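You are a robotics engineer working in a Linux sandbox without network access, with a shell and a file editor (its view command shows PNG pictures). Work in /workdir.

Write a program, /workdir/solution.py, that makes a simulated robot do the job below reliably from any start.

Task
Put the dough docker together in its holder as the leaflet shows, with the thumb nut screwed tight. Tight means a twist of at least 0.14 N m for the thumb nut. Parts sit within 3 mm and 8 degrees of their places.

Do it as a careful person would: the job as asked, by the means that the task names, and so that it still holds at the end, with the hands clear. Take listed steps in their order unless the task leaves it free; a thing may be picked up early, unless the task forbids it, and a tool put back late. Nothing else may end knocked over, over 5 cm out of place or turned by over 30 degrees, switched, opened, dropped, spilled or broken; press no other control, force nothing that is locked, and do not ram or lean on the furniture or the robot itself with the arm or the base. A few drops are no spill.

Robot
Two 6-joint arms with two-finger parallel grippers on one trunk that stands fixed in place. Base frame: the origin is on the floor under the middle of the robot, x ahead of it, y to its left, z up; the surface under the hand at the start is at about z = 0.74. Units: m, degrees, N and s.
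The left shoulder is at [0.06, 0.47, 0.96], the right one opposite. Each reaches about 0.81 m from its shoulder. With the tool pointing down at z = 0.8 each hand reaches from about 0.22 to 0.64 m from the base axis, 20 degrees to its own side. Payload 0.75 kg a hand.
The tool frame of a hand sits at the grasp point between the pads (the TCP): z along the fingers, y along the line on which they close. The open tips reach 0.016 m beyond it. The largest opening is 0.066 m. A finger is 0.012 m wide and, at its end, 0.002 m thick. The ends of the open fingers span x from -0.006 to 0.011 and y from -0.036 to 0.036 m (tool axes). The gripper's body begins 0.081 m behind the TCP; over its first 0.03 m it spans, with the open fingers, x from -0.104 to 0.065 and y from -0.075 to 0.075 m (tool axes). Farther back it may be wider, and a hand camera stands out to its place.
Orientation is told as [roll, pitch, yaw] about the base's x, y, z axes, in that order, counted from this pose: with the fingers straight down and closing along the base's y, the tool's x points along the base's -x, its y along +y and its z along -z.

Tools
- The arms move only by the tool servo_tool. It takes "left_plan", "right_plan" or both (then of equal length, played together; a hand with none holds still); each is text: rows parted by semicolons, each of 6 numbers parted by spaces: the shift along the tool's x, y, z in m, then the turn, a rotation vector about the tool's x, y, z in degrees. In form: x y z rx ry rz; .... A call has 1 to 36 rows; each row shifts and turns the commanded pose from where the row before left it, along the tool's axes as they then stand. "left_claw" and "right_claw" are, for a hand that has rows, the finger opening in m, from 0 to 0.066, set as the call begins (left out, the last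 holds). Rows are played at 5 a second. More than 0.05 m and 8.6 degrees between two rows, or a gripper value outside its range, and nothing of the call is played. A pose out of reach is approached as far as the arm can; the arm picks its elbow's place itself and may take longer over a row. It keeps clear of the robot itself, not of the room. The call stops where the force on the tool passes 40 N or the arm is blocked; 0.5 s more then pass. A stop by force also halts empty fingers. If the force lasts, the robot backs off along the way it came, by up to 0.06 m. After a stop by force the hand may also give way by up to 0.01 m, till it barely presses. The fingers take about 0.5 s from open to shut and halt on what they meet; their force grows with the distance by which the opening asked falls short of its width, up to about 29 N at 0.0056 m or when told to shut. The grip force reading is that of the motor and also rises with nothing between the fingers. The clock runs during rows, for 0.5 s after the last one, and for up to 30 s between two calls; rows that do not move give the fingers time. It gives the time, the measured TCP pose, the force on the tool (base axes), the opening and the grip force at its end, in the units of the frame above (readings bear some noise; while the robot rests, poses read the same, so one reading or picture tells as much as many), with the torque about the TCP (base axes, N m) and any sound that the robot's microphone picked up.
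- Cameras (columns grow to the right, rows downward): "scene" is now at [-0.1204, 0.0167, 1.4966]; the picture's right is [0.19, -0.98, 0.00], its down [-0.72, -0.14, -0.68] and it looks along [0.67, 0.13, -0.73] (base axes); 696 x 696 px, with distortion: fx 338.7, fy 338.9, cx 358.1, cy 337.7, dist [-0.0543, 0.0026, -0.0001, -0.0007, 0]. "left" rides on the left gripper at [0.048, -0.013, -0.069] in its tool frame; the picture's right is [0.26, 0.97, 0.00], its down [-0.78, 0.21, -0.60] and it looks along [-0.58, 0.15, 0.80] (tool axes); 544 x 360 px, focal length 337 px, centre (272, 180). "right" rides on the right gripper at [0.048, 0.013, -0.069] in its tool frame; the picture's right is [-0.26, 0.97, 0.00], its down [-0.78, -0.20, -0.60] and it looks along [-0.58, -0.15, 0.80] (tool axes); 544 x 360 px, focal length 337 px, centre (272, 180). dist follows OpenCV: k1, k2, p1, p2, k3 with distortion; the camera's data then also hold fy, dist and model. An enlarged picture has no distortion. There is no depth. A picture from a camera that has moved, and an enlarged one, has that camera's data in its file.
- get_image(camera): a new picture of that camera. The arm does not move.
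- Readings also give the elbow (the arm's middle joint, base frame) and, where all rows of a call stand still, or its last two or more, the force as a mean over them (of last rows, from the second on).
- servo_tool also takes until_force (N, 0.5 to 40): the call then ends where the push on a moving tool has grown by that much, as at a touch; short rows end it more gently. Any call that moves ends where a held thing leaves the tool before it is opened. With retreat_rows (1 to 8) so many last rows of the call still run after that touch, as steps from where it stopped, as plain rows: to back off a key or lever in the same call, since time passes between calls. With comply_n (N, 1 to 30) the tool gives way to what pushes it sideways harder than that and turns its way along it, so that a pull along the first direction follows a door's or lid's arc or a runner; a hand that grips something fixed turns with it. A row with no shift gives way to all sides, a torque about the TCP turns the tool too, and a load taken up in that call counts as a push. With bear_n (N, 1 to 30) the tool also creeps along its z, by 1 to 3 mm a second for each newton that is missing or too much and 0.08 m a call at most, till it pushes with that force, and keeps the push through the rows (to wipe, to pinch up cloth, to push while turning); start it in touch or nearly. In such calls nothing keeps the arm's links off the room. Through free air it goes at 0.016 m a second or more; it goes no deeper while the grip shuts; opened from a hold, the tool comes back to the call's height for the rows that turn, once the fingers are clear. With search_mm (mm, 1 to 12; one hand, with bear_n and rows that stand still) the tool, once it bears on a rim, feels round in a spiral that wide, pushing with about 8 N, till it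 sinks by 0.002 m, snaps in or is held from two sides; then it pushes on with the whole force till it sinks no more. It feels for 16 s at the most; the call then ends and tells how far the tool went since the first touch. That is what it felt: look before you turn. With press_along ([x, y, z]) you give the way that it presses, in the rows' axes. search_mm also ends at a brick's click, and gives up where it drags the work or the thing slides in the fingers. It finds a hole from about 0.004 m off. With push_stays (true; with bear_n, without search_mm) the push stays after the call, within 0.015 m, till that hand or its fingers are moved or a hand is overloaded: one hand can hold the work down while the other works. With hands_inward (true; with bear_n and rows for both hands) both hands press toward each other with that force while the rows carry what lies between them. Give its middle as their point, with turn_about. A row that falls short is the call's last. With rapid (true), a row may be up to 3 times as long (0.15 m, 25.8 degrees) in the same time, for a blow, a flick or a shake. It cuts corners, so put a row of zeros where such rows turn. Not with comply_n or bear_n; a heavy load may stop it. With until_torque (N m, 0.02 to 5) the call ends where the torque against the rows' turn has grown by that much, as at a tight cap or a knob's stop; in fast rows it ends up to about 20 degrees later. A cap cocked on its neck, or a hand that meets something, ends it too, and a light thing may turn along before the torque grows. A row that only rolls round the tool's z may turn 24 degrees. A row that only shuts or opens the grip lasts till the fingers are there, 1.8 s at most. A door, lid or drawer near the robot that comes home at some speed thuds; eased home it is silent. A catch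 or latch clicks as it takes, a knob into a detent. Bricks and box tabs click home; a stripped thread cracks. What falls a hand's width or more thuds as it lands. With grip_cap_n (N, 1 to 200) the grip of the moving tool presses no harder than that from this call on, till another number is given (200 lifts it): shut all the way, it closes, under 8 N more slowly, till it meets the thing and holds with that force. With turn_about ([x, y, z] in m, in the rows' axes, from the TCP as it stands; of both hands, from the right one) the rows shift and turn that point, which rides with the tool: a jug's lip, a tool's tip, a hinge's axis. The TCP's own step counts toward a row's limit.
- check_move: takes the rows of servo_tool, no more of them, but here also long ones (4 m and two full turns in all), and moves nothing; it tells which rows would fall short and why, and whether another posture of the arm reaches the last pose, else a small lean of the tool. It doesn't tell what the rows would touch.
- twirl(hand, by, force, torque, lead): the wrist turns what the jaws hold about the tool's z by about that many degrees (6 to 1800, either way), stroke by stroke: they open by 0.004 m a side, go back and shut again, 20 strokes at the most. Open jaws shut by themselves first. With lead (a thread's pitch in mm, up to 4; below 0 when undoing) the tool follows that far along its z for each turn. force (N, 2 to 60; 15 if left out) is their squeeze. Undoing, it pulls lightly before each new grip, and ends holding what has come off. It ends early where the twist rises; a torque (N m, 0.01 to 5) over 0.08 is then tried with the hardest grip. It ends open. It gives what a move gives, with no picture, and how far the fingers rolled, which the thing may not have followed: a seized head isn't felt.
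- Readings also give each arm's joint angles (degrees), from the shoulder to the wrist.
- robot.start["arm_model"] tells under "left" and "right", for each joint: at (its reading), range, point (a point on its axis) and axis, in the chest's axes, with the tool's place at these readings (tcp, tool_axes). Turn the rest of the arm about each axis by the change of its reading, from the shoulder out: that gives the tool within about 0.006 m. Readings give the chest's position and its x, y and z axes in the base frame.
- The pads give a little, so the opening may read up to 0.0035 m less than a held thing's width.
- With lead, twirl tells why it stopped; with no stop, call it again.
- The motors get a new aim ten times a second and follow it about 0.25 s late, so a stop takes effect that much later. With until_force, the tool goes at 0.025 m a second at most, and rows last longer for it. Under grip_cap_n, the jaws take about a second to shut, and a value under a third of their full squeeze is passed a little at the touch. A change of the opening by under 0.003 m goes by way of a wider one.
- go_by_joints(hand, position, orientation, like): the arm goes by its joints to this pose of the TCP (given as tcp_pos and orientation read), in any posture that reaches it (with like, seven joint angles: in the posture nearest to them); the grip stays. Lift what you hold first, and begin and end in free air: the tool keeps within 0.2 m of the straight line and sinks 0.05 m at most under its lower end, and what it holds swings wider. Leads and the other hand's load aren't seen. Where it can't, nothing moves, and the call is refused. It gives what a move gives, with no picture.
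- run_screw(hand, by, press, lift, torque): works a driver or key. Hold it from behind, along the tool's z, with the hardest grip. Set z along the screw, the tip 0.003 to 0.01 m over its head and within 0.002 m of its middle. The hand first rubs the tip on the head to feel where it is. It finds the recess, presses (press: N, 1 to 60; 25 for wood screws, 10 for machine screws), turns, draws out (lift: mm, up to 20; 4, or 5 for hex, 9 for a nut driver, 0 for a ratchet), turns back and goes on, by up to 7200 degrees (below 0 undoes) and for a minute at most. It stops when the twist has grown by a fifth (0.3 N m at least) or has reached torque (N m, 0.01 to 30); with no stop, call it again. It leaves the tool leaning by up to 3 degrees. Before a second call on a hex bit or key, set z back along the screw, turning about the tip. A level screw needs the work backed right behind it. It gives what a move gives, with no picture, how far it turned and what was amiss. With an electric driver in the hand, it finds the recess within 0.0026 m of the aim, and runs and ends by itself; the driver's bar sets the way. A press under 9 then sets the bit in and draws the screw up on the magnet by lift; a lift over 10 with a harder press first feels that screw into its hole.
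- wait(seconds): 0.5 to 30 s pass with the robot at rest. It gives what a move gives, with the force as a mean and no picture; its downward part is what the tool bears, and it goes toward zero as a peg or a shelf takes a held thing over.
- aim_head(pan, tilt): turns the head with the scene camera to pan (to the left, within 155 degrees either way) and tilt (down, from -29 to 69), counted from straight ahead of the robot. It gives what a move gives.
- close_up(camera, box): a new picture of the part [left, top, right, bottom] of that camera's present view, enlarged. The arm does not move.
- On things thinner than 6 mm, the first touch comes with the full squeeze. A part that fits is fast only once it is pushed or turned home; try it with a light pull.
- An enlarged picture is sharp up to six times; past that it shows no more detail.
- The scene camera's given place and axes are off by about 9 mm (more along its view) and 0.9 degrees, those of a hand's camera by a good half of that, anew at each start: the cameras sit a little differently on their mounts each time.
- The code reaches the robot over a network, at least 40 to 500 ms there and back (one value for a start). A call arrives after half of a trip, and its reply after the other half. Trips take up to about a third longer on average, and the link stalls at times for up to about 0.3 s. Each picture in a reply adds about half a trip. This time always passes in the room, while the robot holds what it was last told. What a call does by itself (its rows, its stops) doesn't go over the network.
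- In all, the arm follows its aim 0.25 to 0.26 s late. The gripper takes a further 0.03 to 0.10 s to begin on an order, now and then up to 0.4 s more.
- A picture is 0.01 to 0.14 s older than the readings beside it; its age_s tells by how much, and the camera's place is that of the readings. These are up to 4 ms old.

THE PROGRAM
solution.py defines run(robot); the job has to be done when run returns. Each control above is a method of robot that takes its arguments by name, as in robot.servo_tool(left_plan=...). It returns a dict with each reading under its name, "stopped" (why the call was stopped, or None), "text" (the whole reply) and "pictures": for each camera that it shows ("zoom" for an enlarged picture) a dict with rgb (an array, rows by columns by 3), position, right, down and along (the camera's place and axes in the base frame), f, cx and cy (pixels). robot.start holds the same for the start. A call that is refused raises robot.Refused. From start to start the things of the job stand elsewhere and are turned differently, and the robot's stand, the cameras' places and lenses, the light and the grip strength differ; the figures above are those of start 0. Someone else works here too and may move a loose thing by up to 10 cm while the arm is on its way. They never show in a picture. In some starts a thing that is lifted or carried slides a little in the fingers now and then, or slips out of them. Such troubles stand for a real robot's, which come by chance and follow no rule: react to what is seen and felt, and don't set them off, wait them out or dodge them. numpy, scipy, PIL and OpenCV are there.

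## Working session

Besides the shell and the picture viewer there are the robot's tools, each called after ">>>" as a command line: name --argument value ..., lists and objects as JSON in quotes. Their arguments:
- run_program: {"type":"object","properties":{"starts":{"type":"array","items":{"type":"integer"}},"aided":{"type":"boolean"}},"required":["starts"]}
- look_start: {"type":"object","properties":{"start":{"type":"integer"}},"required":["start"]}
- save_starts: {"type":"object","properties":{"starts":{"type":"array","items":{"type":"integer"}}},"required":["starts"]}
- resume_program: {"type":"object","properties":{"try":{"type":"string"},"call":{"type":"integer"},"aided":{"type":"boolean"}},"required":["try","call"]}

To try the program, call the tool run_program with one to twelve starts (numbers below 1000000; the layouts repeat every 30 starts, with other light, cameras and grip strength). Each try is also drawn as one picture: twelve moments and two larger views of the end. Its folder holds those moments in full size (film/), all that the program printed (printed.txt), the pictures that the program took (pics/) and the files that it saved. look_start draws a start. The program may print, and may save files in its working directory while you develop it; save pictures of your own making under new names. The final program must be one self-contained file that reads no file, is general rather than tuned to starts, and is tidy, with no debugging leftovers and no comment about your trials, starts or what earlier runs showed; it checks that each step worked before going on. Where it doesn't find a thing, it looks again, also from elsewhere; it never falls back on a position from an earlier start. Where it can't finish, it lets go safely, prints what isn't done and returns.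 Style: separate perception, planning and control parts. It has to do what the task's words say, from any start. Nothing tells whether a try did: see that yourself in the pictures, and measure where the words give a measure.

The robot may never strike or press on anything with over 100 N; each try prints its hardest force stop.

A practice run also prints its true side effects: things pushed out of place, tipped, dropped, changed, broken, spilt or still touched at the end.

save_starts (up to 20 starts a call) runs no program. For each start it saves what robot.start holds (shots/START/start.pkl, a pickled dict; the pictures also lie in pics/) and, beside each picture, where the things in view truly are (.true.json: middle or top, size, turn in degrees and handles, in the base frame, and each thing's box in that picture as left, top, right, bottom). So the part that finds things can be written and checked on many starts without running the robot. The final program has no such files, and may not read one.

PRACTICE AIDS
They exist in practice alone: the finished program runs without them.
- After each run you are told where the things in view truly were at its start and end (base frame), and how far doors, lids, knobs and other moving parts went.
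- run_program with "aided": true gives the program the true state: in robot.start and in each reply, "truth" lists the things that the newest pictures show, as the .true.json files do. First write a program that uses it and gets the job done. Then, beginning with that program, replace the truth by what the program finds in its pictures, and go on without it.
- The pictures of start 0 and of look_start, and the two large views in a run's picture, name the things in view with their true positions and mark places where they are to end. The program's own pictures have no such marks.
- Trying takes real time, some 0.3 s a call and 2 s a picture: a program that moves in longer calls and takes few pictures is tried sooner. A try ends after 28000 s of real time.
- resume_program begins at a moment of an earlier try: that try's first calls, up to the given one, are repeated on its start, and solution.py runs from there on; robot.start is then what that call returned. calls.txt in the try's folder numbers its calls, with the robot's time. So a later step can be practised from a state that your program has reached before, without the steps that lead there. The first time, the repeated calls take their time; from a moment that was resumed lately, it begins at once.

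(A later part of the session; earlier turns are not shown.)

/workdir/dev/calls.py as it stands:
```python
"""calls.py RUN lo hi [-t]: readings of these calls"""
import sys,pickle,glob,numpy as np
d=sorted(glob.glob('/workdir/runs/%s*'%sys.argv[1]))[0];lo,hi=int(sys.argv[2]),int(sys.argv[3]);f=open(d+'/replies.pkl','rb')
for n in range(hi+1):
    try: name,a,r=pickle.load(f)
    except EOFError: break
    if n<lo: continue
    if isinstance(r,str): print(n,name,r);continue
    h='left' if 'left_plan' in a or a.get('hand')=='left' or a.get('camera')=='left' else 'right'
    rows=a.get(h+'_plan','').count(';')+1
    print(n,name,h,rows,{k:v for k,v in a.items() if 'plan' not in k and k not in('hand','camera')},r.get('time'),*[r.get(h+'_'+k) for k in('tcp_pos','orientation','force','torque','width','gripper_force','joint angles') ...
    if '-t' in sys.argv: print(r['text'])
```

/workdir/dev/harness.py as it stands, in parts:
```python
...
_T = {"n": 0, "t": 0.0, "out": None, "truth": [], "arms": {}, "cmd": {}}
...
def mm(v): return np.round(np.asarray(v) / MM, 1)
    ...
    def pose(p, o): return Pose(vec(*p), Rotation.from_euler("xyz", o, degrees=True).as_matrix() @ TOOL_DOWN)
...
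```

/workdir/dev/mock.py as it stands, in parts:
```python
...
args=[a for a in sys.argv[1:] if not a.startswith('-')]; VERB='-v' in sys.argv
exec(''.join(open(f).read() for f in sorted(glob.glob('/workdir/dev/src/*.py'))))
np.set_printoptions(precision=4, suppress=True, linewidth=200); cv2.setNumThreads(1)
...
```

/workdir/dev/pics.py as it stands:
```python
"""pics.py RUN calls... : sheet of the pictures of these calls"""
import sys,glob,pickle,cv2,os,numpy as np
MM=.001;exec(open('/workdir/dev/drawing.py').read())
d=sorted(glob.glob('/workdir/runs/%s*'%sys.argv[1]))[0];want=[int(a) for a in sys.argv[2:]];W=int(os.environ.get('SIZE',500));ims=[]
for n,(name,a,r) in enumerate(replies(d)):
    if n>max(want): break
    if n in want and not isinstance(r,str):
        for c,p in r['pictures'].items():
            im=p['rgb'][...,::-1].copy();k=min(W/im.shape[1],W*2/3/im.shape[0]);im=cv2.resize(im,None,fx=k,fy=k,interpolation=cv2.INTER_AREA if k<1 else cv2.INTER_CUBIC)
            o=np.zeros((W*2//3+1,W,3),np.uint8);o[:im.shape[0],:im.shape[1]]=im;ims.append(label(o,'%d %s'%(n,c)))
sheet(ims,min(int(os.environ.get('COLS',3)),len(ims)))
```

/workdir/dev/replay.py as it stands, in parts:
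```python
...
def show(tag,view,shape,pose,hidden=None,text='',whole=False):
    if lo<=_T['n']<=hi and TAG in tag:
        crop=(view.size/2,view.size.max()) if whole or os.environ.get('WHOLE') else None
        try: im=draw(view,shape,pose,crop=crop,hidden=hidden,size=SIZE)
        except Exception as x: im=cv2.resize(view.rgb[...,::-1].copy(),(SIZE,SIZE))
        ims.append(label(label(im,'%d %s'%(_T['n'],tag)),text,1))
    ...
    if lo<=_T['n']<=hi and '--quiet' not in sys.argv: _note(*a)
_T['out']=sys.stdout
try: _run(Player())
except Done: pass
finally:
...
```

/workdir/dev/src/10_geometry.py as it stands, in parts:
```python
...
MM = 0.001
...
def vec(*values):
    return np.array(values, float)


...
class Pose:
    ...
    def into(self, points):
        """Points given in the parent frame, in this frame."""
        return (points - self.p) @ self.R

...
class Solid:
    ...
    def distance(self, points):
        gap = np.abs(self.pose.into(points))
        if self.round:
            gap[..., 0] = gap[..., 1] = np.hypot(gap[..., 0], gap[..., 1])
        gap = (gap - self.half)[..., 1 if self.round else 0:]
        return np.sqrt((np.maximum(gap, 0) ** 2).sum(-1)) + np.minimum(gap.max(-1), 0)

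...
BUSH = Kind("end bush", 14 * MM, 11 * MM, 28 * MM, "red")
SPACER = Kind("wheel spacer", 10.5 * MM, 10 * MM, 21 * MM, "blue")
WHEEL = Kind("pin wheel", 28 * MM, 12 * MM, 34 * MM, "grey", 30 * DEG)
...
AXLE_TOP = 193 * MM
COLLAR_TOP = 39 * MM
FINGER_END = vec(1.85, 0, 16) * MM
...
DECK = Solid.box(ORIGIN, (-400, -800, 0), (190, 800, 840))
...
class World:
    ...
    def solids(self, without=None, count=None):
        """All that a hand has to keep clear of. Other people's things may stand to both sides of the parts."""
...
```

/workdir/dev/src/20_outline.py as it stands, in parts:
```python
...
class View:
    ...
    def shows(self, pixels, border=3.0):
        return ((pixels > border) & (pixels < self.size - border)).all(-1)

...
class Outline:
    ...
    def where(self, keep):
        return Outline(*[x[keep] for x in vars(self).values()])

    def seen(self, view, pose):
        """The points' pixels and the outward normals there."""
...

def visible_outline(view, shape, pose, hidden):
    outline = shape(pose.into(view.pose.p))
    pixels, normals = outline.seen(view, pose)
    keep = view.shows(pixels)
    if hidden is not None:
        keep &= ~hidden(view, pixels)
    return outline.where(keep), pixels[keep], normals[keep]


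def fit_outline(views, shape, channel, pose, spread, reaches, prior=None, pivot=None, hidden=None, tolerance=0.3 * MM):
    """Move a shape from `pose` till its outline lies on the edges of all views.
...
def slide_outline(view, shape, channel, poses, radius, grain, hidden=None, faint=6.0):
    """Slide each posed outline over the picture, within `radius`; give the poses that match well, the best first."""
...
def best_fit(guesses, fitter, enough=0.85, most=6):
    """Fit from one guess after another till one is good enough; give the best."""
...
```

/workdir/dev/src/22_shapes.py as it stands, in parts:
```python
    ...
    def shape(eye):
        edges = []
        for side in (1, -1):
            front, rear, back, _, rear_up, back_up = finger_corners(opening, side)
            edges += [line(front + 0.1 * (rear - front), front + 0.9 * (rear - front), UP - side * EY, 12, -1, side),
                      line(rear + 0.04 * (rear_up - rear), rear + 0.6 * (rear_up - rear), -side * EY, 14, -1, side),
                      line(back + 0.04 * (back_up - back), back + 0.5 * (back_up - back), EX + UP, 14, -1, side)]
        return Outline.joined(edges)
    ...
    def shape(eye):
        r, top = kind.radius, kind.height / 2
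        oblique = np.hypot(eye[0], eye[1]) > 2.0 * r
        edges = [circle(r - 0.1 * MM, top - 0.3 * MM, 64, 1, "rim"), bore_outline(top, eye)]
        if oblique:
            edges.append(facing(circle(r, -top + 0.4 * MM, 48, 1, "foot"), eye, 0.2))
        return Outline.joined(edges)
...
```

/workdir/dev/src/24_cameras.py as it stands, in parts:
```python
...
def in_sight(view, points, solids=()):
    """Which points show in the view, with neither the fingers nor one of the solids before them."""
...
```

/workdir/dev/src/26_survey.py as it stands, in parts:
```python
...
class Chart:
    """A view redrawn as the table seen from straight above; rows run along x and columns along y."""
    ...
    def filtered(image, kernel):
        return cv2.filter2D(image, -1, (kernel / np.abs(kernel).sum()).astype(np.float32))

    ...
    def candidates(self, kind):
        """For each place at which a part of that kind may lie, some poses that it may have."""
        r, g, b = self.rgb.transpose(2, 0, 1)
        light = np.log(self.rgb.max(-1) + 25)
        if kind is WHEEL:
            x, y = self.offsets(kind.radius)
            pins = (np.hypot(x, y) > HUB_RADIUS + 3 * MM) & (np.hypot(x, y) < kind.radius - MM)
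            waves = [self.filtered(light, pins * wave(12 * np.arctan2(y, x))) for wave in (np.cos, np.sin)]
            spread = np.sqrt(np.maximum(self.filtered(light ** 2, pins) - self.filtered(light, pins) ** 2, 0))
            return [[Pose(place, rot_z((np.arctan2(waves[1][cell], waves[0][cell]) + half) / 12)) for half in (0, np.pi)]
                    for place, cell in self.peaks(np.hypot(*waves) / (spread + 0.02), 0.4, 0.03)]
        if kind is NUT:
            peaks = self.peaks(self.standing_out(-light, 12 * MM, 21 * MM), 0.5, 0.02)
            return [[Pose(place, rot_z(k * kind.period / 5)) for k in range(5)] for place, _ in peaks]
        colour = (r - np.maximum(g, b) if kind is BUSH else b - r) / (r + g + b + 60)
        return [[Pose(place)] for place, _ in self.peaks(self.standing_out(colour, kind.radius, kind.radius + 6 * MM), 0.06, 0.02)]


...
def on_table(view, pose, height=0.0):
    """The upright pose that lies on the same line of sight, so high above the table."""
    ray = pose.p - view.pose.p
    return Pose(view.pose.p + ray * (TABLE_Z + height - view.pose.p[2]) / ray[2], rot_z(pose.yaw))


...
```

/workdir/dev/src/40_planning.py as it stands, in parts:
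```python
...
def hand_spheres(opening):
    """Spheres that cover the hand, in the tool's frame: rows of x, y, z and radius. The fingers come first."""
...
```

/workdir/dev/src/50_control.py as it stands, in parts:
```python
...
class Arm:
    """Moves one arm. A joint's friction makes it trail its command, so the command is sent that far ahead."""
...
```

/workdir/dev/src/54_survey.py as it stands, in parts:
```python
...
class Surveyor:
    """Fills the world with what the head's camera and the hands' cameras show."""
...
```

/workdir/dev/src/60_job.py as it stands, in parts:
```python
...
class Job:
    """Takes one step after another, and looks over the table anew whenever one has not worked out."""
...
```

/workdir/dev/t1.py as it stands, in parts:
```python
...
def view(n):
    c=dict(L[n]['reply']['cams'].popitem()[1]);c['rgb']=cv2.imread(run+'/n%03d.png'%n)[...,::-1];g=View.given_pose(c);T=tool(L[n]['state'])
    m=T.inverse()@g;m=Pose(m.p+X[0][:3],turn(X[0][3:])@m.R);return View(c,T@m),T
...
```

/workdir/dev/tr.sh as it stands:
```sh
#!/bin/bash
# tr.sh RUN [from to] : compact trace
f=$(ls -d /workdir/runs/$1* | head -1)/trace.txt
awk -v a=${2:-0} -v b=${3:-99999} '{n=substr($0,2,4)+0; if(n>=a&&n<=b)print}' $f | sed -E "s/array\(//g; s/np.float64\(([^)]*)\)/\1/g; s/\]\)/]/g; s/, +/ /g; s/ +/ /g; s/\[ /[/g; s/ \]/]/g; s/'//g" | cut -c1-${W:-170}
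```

View /tmp/a.png

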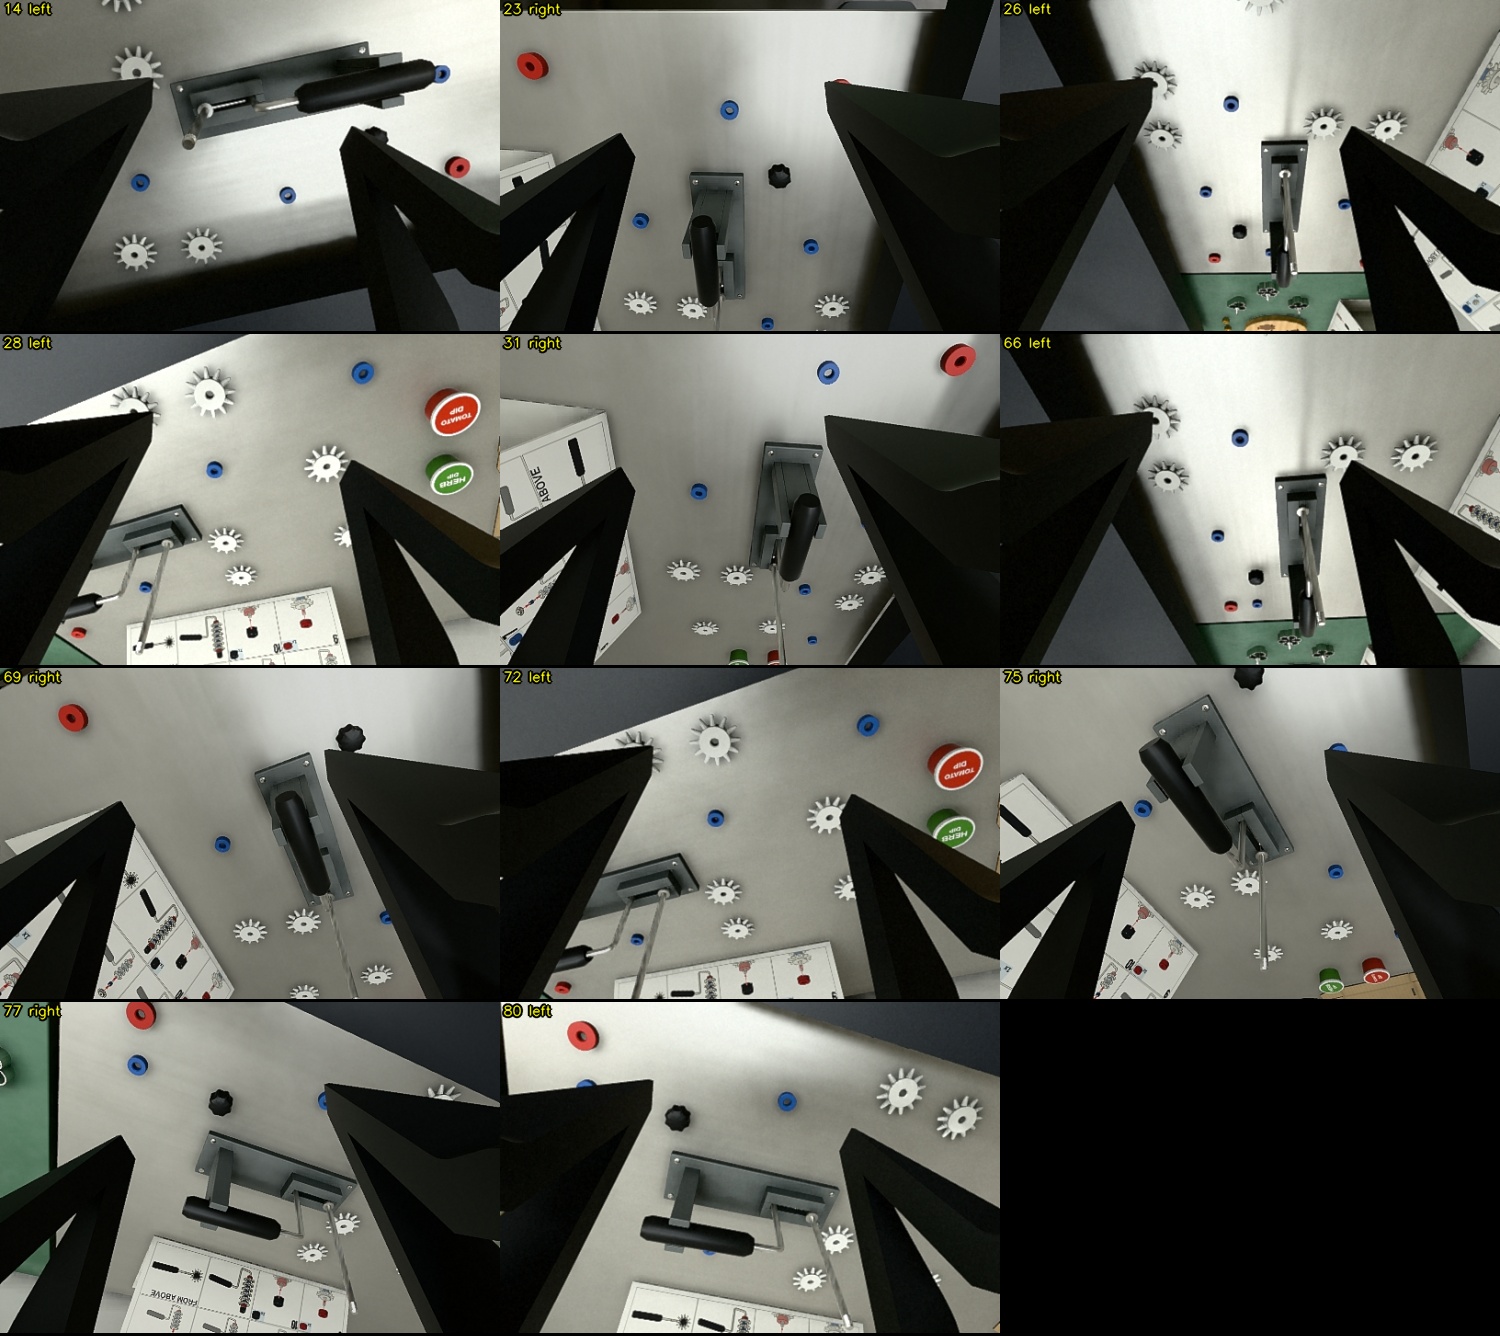

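```bash
cd /workdir; python3 - <<'E'
p='dev/replay.py';s=open(p).read()
s=s.replace("_T['out']=sys.stdout\n","_T['out']=sys.stdout\nif os.environ.get('HOOK'): exec(open(os.environ['HOOK']).read())\n")
open(p,'w').write(s)
E
cat > /tmp/h1.py <<'E'
_sp=spot_parts
def spot_parts(view,solids):
    out=_sp(view,solids)
    if lo<=_T['n']<=hi:
        chart=Chart(view,MM,8*MM);kind=WHEEL;shape=wheel_shape
        def fitter(pose):
            return fit_outline([view], shape, kind.channel, pose, vec(6 * MM, 6 * MM, 8 * MM, 0.04, 0.04, 0.15),vec(2, 1.5, 1, 1) * MM, hidden=behind_fingers, tolerance=0.5 * MM)
        print('call',_T['n'],'cam',mm(view.pose.p))
        for g in chart.candidates(kind):
            vis=in_sight(view,g[0].p[None],solids)[0]
            g=[on_table(view, x, kind.height / 2) for x in g]
            fit = best_fit(slide_outline(view, shape, kind.channel, g, 8 * MM, 0.7 * MM, behind_fingers), fitter, 0.8, 3)
            print('   ',mm(g[0].p),vis,round(fit.support,2),{k:round(v,2) for k,v in fit.groups.items()})
            if fit.pose is not None: show('w',view,shape,fit.pose,behind_fingers,'%.2f'%fit.support)
    return out
E
HOOK=/tmp/h1.py TAG=w MAX=36 SIZE=200 python3 dev/replay.py 016_start0 16 31 --quiet
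```

```text
call 21 cam [-122.6   36.8 1494.5]
    [450.5 238.5 746. ] True 0.96 {'pins': 1.0, 'bore': 1.0, 'rim': 0.93, 'exit': 0.0}
    [367.3 415.  746. ] True 0.95 {'pins': 1.0, 'bore': 1.0, 'rim': 0.88, 'exit': 1.0}
    [481.6 155.3 746. ] False 0.0 {}
    [507.7 428.  746. ] True 0.9 {'pins': 1.0, 'bore': 1.0, 'rim': 0.75}
    [690.2 595.5 746. ] True 0.0 {}
    [582.9 445.1 746. ] True 0.0 {}
    [724.3 659.7 746. ] True 0.0 {}
    [520.7 486.2 746. ] True 0.05 {'pins': 0.11, 'bore': 0.0, 'rim': 0.0}
    [742.3 354.8 746. ] False 0.17 {'pins': 0.17, 'bore': 0.0, 'rim': 0.24}
    [624.  499.2 746. ] True 0.0 {}
    [685.2 537.3 746. ] True 0.0 {}
    [592.9 515.3 746. ] True 0.0 {}
call 21 cam [-122.6   36.8 1494.5]
    [450.5 238.5 746. ] True 0.96 {'pins': 0.98, 'bore': 1.0, 'rim': 0.94, 'exit': 0.33}
    [367.3 415.  746. ] True 0.94 {'pins': 1.0, 'bore': 1.0, 'rim': 0.85, 'exit': 0.67}
    [507.7 427.  746. ] True 0.89 {'pins': 1.0, 'bore': 1.0, 'rim': 0.74}
    [481.6 156.3 746. ] False 0.0 {}
    [518.7 485.2 746. ] False 0.07 {'pins': 0.14, 'bore': 0.0, 'rim': 0.0}
    [582.9 269.6 746. ] True 0.05 {'pins': 0.11, 'bore': 0.0, 'rim': 0.0}
    [441.5 315.7 746. ] True 0.0 {}
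    [429.5 351.8 746. ] True 0.0 {}
    [421.5 440.1 746. ] True 0.05 {'pins': 0.11, 'bore': 0.0, 'rim': 0.0}
    [398.4 325.8 746. ] True 0.0 {}
    [294.1 314.7 746. ] True 0.0 {}
    [263.  163.3 746. ] True 0.0 {}
call 21 cam [-122.6   36.8 1494.5]
    [852.6 -13.1 746. ] False 0.1 {'pins': 0.09, 'bore': 0.0, 'rim': 0.15}
    [858.6 104.2 746. ] False 0.14 {'pins': 0.12, 'bore': 0.0, 'rim': 0.21}
    [726.3  98.2 746. ] False 0.08 {'pins': 0.06, 'bore': 0.0, 'rim': 0.14}
    [867.6 213.5 746. ] False 0.1 {'pins': 0.03, 'bore': 0.0, 'rim': 0.21}
    [708.2  12.9 746. ] False 0.09 {'pins': 0.07, 'bore': 0.0, 'rim': 0.14}
    [ 914.8 -210.7  746. ] True 0.02 {'pins': 0.05, 'bore': 0.0, 'rim': 0.0}
    [ 479.6 -146.5  746. ] True 0.0 {}
    [ 921.8 -139.5  746. ] True 0.0 {}
    [522.7 -90.3 746. ] True 0.0 {}
    [538.8  15.9 746. ] True 0.05 {'pins': 0.11, 'bore': 0.0, 'rim': 0.0}
    [515.7 128.2 746. ] True 0.03 {'pins': 0.06, 'bore': 0.0, 'rim': 0.0, 'exit': 0.0}
    [ 643.  -181.6  746. ] True 0.04 {'pins': 0.1, 'bore': 0.0, 'rim': 0.0}
call 21 cam [-122.6   36.8 1494.5]
    [ 479.6 -146.5  746. ] True 0.0 {}
    [ 522.7 -102.4  746. ] True 0.0 {}
    [542.8 -19.1 746. ] True 0.03 {'pins': 0.06, 'bore': 0.0, 'rim': 0.0}
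    [ 644.  -178.6  746. ] True 0.08 {'pins': 0.15, 'bore': 0.0, 'rim': 0.04}
    [ 357.3 -174.6  746. ] True 0.0 {}
    [515.7 126.2 746. ] True 0.04 {'pins': 0.1, 'bore': 0.0, 'rim': 0.0}
    [550.8  77.1 746. ] True 0.0 {}
    [492.6 162.3 746. ] True 0.07 {'pins': 0.12, 'bore': 0.0, 'rim': 0.06, 'exit': 0.0}
    [596.9 290.7 746. ] False 0.0 {}
    [404.4 -75.3 746. ] True 0.04 {'pins': 0.07, 'bore': 0.0, 'rim': 0.01, 'exit': 0.0}
    [ 462.6 -252.8  746. ] False 0.0 {}
    [ 612.  -111.4  746. ] True 0.0 {}
call 23 cam [ 349.1 -233.9 1047.5]
    [ 284.6 -182.7  746. ] True 0.0 {}
    [482.9 256.3 746. ] False 0.08 {'pins': 0.18, 'bore': 0.0, 'rim': 0.0}
    [463.8 128.4 746. ] True 0.02 {'pins': 0.05, 'bore': 0.0, 'rim': 0.0}
    [ 494.  -154.5  746. ] True 0.0 {}
    [ 603.7 -139.4  746. ] False 0.11 {'pins': 0.18, 'bore': 0.0, 'rim': 0.12, 'exit': 0.0}
    [526.2 197.9 746. ] True 0.81 {'pins': 0.78, 'bore': 1.0, 'rim': 0.76}
    [368.1 263.3 746. ] False 0.0 {}
    [284.6 120.3 746. ] True 0.0 {}
    [369.1 222.  746. ] True 0.06 {'pins': 0.09, 'bore': 0.0, 'rim': 0.04}
    [473.8  83.1 746. ] True 0.09 {'pins': 0.1, 'bore': 0.0, 'rim': 0.11}
    [228.2 200.9 746. ] True 0.83 {'pins': 0.73, 'bore': 1.0, 'rim': 0.86}
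    [ 424.5 -110.2  746. ] True 0.0 {}
call 26 cam [ 376.   509.3 1105. ]
    [330.7 233.5 746. ] True 0.0 {}
    [330.7 203.3 746. ] True 0.04 {'pins': 0.06, 'bore': 0.09, 'rim': 0.0, 'exit': 0.0}
    [310.6 404.4 746. ] False 0.0 {}
    [298.6 318.9 746. ] True 0.01 {'pins': 0.0, 'bore': 0.06, 'rim': 0.0, 'exit': 0.0}
    [ 843.6 -268.3  746. ] False 0.11 {'pins': 0.1, 'bore': 0.0, 'rim': 0.15}
    [733. 149. 746.] False 0.06 {'pins': 0.08, 'bore': 0.0, 'rim': 0.06}
    [333.8 104.7 746. ] True 0.03 {'pins': 0.04, 'bore': 0.0, 'rim': 0.03}
    [ 486.6 -285.4  746. ] True 0.21 {'pins': 0.14, 'bore': 0.5, 'rim': 0.18}
    [ 512.8 -462.4  746. ] True 0.03 {'pins': 0.07, 'bore': 0.0, 'rim': 0.0}
    [ 484.6 -240.2  746. ] True 0.21 {'pins': 0.48, 'bore': 0.0, 'rim': 0.03}
    [ 471.5 -155.7  746. ] True 0.2 {'pins': 0.09, 'bore': 0.18, 'rim': 0.32}
    [ 533.9 -253.2  746. ] True 0.07 {'pins': 0.15, 'bore': 0.04, 'rim': 0.0}
call 28 cam [ 144.6  420.4 1067. ]
    [ 770.9 -120.4  746. ] False 0.09 {'pins': 0.19, 'bore': 0.0, 'rim': 0.0}
    [804.1 -22.8 746. ] False 0.0 {}
    [861.5 237.9 746. ] False 0.19 {'pins': 0.45, 'bore': 0.0, 'rim': 0.0}
    [783.  151.3 746. ] False 0.24 {'pins': 0.23, 'bore': 0.0, 'rim': 0.33}
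    [777.9 295.2 746. ] False 0.1 {'pins': 0.01, 'bore': 0.0, 'rim': 0.21}
    [ 619.  -129.4  746. ] True 0.09 {'pins': 0.07, 'bore': 0.0, 'rim': 0.15}
    [ 675.3 -165.7  746. ] True 0.0 {}
    [923.9 629.3 746. ] False 0.0 {}
    [487.1 172.5 746. ] True 0.01 {'pins': 0.03, 'bore': 0.0, 'rim': 0.0}
    [439.8 311.3 746. ] True 0.01 {'pins': 0.01, 'bore': 0.0, 'rim': 0.0}
    [489.1 296.2 746. ] True 0.02 {'pins': 0.04, 'bore': 0.0, 'rim': 0.0}
    [553.5 -28.8 746. ] True 0.11 {'pins': 0.06, 'bore': 0.0, 'rim': 0.21}
call 31 cam [ 470.2 -208.6 1066.3]
    [ 338.2 -146.6  746. ] False 0.0 {}
    [ 399.6 -142.6  746. ] False 0.07 {'pins': 0.1, 'bore': 0.0, 'rim': 0.1, 'exit': 0.0}
    [286.9 544.7 746. ] True 0.0 {}
    [517.3 555.8 746. ] True 0.0 {}
    [449.9 238.8 746. ] True 0.95 {'pins': 0.91, 'bore': 1.0, 'rim': 0.97}
    [425.7 320.3 746. ] True 0.0 {}
    [430.8 431.  746. ] True 0.0 {}
    [540.4 229.7 746. ] True 0.94 {'pins': 0.91, 'bore': 1.0, 'rim': 0.94}
    [228.5 313.3 746. ] True 0.97 {'pins': 0.93, 'bore': 1.0, 'rim': 1.0}
    [678.3 585.  746. ] False 0.0 {}
    [495.2 319.3 746. ] True 0.0 {}
    [496.2 161.3 746. ] True 0.03 {'pins': 0.04, 'bore': 0.0, 'rim': 0.03}
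```

```bash
cd /workdir; python3 dev/calls.py 016_start2 174 179; cat > /tmp/h2.py <<'E'
_st=Arm.settle
def st(self,pose,*a,**k):
    r=_st(self,pose,*a,**k)
    if lo<=_T['n']<=hi:
        J=JOB[0];W=J.world;sp=hand_spheres(self.opening);pts=self.pose.out(sp[:,:3])
        for i,s in enumerate(W.solids()+[DECK]):
            d=s.distance(pts)-sp[:,3]
            if d.min()<.015: print('  solid',i,mm(s.pose.p),'gap',mm(d.min()),'sphere',mm(sp[d.argmin()]))
        d=pts[:,2]-sp[:,3]-.74;print('  table',mm(d[:80].min()),mm(d[80:].min()),mm(sp[80+d[80:].argmin()]))
    return r
Arm.settle=st
JOB=[];_ji=Job.__init__
def ji(s,r): _ji(s,r);JOB.append(s)
Job.__init__=ji
E
HOOK=/tmp/h2.py TAG=zz python3 dev/replay.py 016_start2 174 179 --quiet
```

```text
174 servo_tool left 5 {} 314.6 [0.5417, 0.0853, 0.7672] [0.6, 35.2, 80.2] [-7.1, 3.9, 1.5] [0.04, 0.05, -0.03] 0.0339 0.1 [28.3, 62.9, 0.0, 49.3, 38.6, 62.0, 91.4] 
175 close_up left 1 {'box': [194, 80, 360, 189]} None 
176 servo_tool left 2 {} 315.8 [0.5437, 0.0821, 0.7581] [0.4, 36.0, 80.5] [-6.2, 3.6, 4.9] [0.08, 0.17, -0.08] 0.0339 0.1 [28.4, 64.6, 0.0, 48.1, 39.6, 61.4, 90.9] 
177 servo_tool left 2 {} 316.8 [0.5434, 0.0825, 0.7577] [1.0, 35.6, 80.8] [-6.6, 4.7, 6.8] [0.03, 0.04, 0.02] 0.0339 0.1 [28.4, 64.8, 0.0, 47.4, 39.0, 62.0, 91.8] 
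178 servo_tool left 2 {} 317.8 [0.5436, 0.0816, 0.7578] [0.8, 35.9, 80.9] [6.2, -1.2, 11.7] [0.22, 0.4, -0.11] 0.0339 0.0 [28.4, 64.8, 0.0, 47.5, 39.4, 61.6, 91.5] 
179 servo_tool left 1 {} 318.6 [0.5375, 0.0811, 0.7628] [1.4, 34.5, 80.2] [8.4, -4.5, -2.3] [-0.06, -0.08, 0.09] 0.0339 0.1 [29.0, 63.7, 0.0, 48.3, 37.8, 62.6, 92.5] 
  solid 21 [536.9  67.1 745. ] gap 9.4 sphere [ 0.3 18.3 14.7  1.2]
  table 12.3 36.4 [ -90.    0. -120.   37.]
  solid 21 [536.9  67.1 745. ] gap 2.5 sphere [ 6.4 18.3 14.7  1.2]
  table 2.9 25.2 [ -90.    0. -120.   37.]
```

```bash
cd /workdir
python3 - <<'E'
def sub(p,*pairs):
    p='/workdir/dev/src/'+p;s=open(p).read()
    for a,b in pairs:
        assert s.count(a)==1,(p,s.count(a),a)
        s=s.replace(a,b)
    open(p,'w').write(s)
open('/workdir/dev/ed.py','w').write('''def sub(p,*pairs):
    p='/workdir/dev/src/'+p;s=open(p).read()
    for a,b in pairs:
        assert s.count(a)==1,(p,s.count(a),a)
        s=s.replace(a,b)
    open(p,'w').write(s)
def between(p,a,b,new):
    """replace from the start of a up to (not including) b; b=None: to the end"""
    p='/workdir/dev/src/'+p;s=open(p).read();assert s.count(a)==1,(p,s.count(a),a)
    i=s.index(a);j=len(s) if b is None else s.index(b,i+1)
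    open(p,'w').write(s[:i]+new+s[j:])
''')
exec(open('/workdir/dev/ed.py').read())
sub('10_geometry.py',('10.5 * MM, 10 * MM, 21 * MM','10.5 * MM, 9.75 * MM, 21 * MM'),('COLLAR_TOP = 39 * MM','COLLAR_TOP = 37.5 * MM'))
sub('20_outline.py',
("""def visible_outline(view, shape, pose, hidden):
    outline = shape(pose.into(view.pose.p))
    pixels, normals = outline.seen(view, pose)
    keep = view.shows(pixels)
    if hidden is not None:
        keep &= ~hidden(view, pixels)
    return outline.where(keep), pixels[keep], normals[keep]
""","""def visible_outline(view, shape, pose, hidden):
    \"\"\"The part of the outline that shows, with its pixels and normals; none of it if too little shows to judge by.\"\"\"
    outline = shape(pose.into(view.pose.p))
    pixels, normals = outline.seen(view, pose)
    keep = view.shows(pixels)
    if hidden is not None:
        keep &= ~hidden(view, pixels)
    keep &= keep.mean() > 0.35
    return outline.where(keep), pixels[keep], normals[keep]
"""))
sub('26_survey.py',
("""            waves = [self.filtered(light, pins * wave(12 * np.arctan2(y, x))) for wave in (np.cos, np.sin)]
""","""            waves = [wave(12 * np.arctan2(y, x)) for wave in (np.cos, np.sin)]
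            waves = [self.filtered(light, pins * (wave - wave[pins].mean())) for wave in waves]
"""))
E
cat > /tmp/h1.py <<'E'
_sp=spot_parts
def spot_parts(view,solids):
    out=_sp(view,solids)
    chart=Chart(view,MM,8*MM)
    print('call',_T['n'],'wheel candidates',len(chart.candidates(WHEEL)),[(round(s,2),*np.round(p.pose.p[:2]*1000).astype(int).tolist()) for s,p in out if p.kind is WHEEL])
    return out
Surveyor.enter=lambda s,parts:None
E
dev/build.sh ""; for s in 0 11; do HOOK=/tmp/h1.py TAG=zz python3 dev/replay.py 016_start$s 0 31 --quiet --new; done
```

```text
call 21 wheel candidates 6 [(0.95, 367, 415), (0.96, 450, 238), (0.9, 507, 427), (0.78, 540, 230), (0.81, 230, 313)]
call 21 wheel candidates 6 [(0.94, 367, 415), (0.96, 450, 238), (0.89, 507, 427), (0.73, 540, 230), (0.84, 230, 313)]
call 21 wheel candidates 3 [(0.74, 540, 230)]
call 21 wheel candidates 3 [(0.78, 540, 230)]
call 23 wheel candidates 4 [(0.81, 526, 196), (0.83, 228, 199), (0.78, 443, 207)]
call 26 wheel candidates 3 [(0.86, 451, 241), (0.8, 214, 221), (0.91, 540, 235)]
call 28 wheel candidates 4 [(0.96, 366, 412), (0.93, 447, 238), (0.9, 534, 227), (0.88, 235, 321)]
call 31 wheel candidates 7 [(0.94, 540, 229), (0.95, 451, 237), (0.97, 230, 312), (0.9, 218, 224), (0.94, 507, 424), (0.81, 366, 412)]
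call 21 wheel candidates 5 [(0.94, 436, 76), (0.91, 326, -69), (0.92, 418, -16), (0.74, 479, -127)]
call 21 wheel candidates 6 [(0.92, 436, 76), (0.91, 418, -16), (0.92, 326, -68), (0.92, 249, 95), (0.79, 479, -127)]
call 21 wheel candidates 5 [(0.89, 418, -16), (0.91, 326, -69), (0.88, 280, -225), (0.78, 479, -127)]
call 21 wheel candidates 5 [(0.92, 418, -16), (0.93, 326, -69), (0.89, 280, -225), (0.74, 479, -127)]
call 21 wheel candidates 1 [(0.89, 280, -225)]
call 21 wheel candidates 1 [(0.89, 280, -225)]
call 23 wheel candidates 5 [(0.83, 437, 80), (0.86, 419, -14), (0.75, 482, -126), (0.72, 325, -68), (0.65, 246, 99)]
call 25 wheel candidates 3 [(0.9, 437, 80), (0.79, 419, -14), (0.7, 325, -67)]
call 28 wheel candidates 4 [(1.0, 480, -127), (0.95, 436, 77), (0.84, 419, -16), (0.96, 326, -69)]
DIVERGED at 30 get_image vs close_up
```

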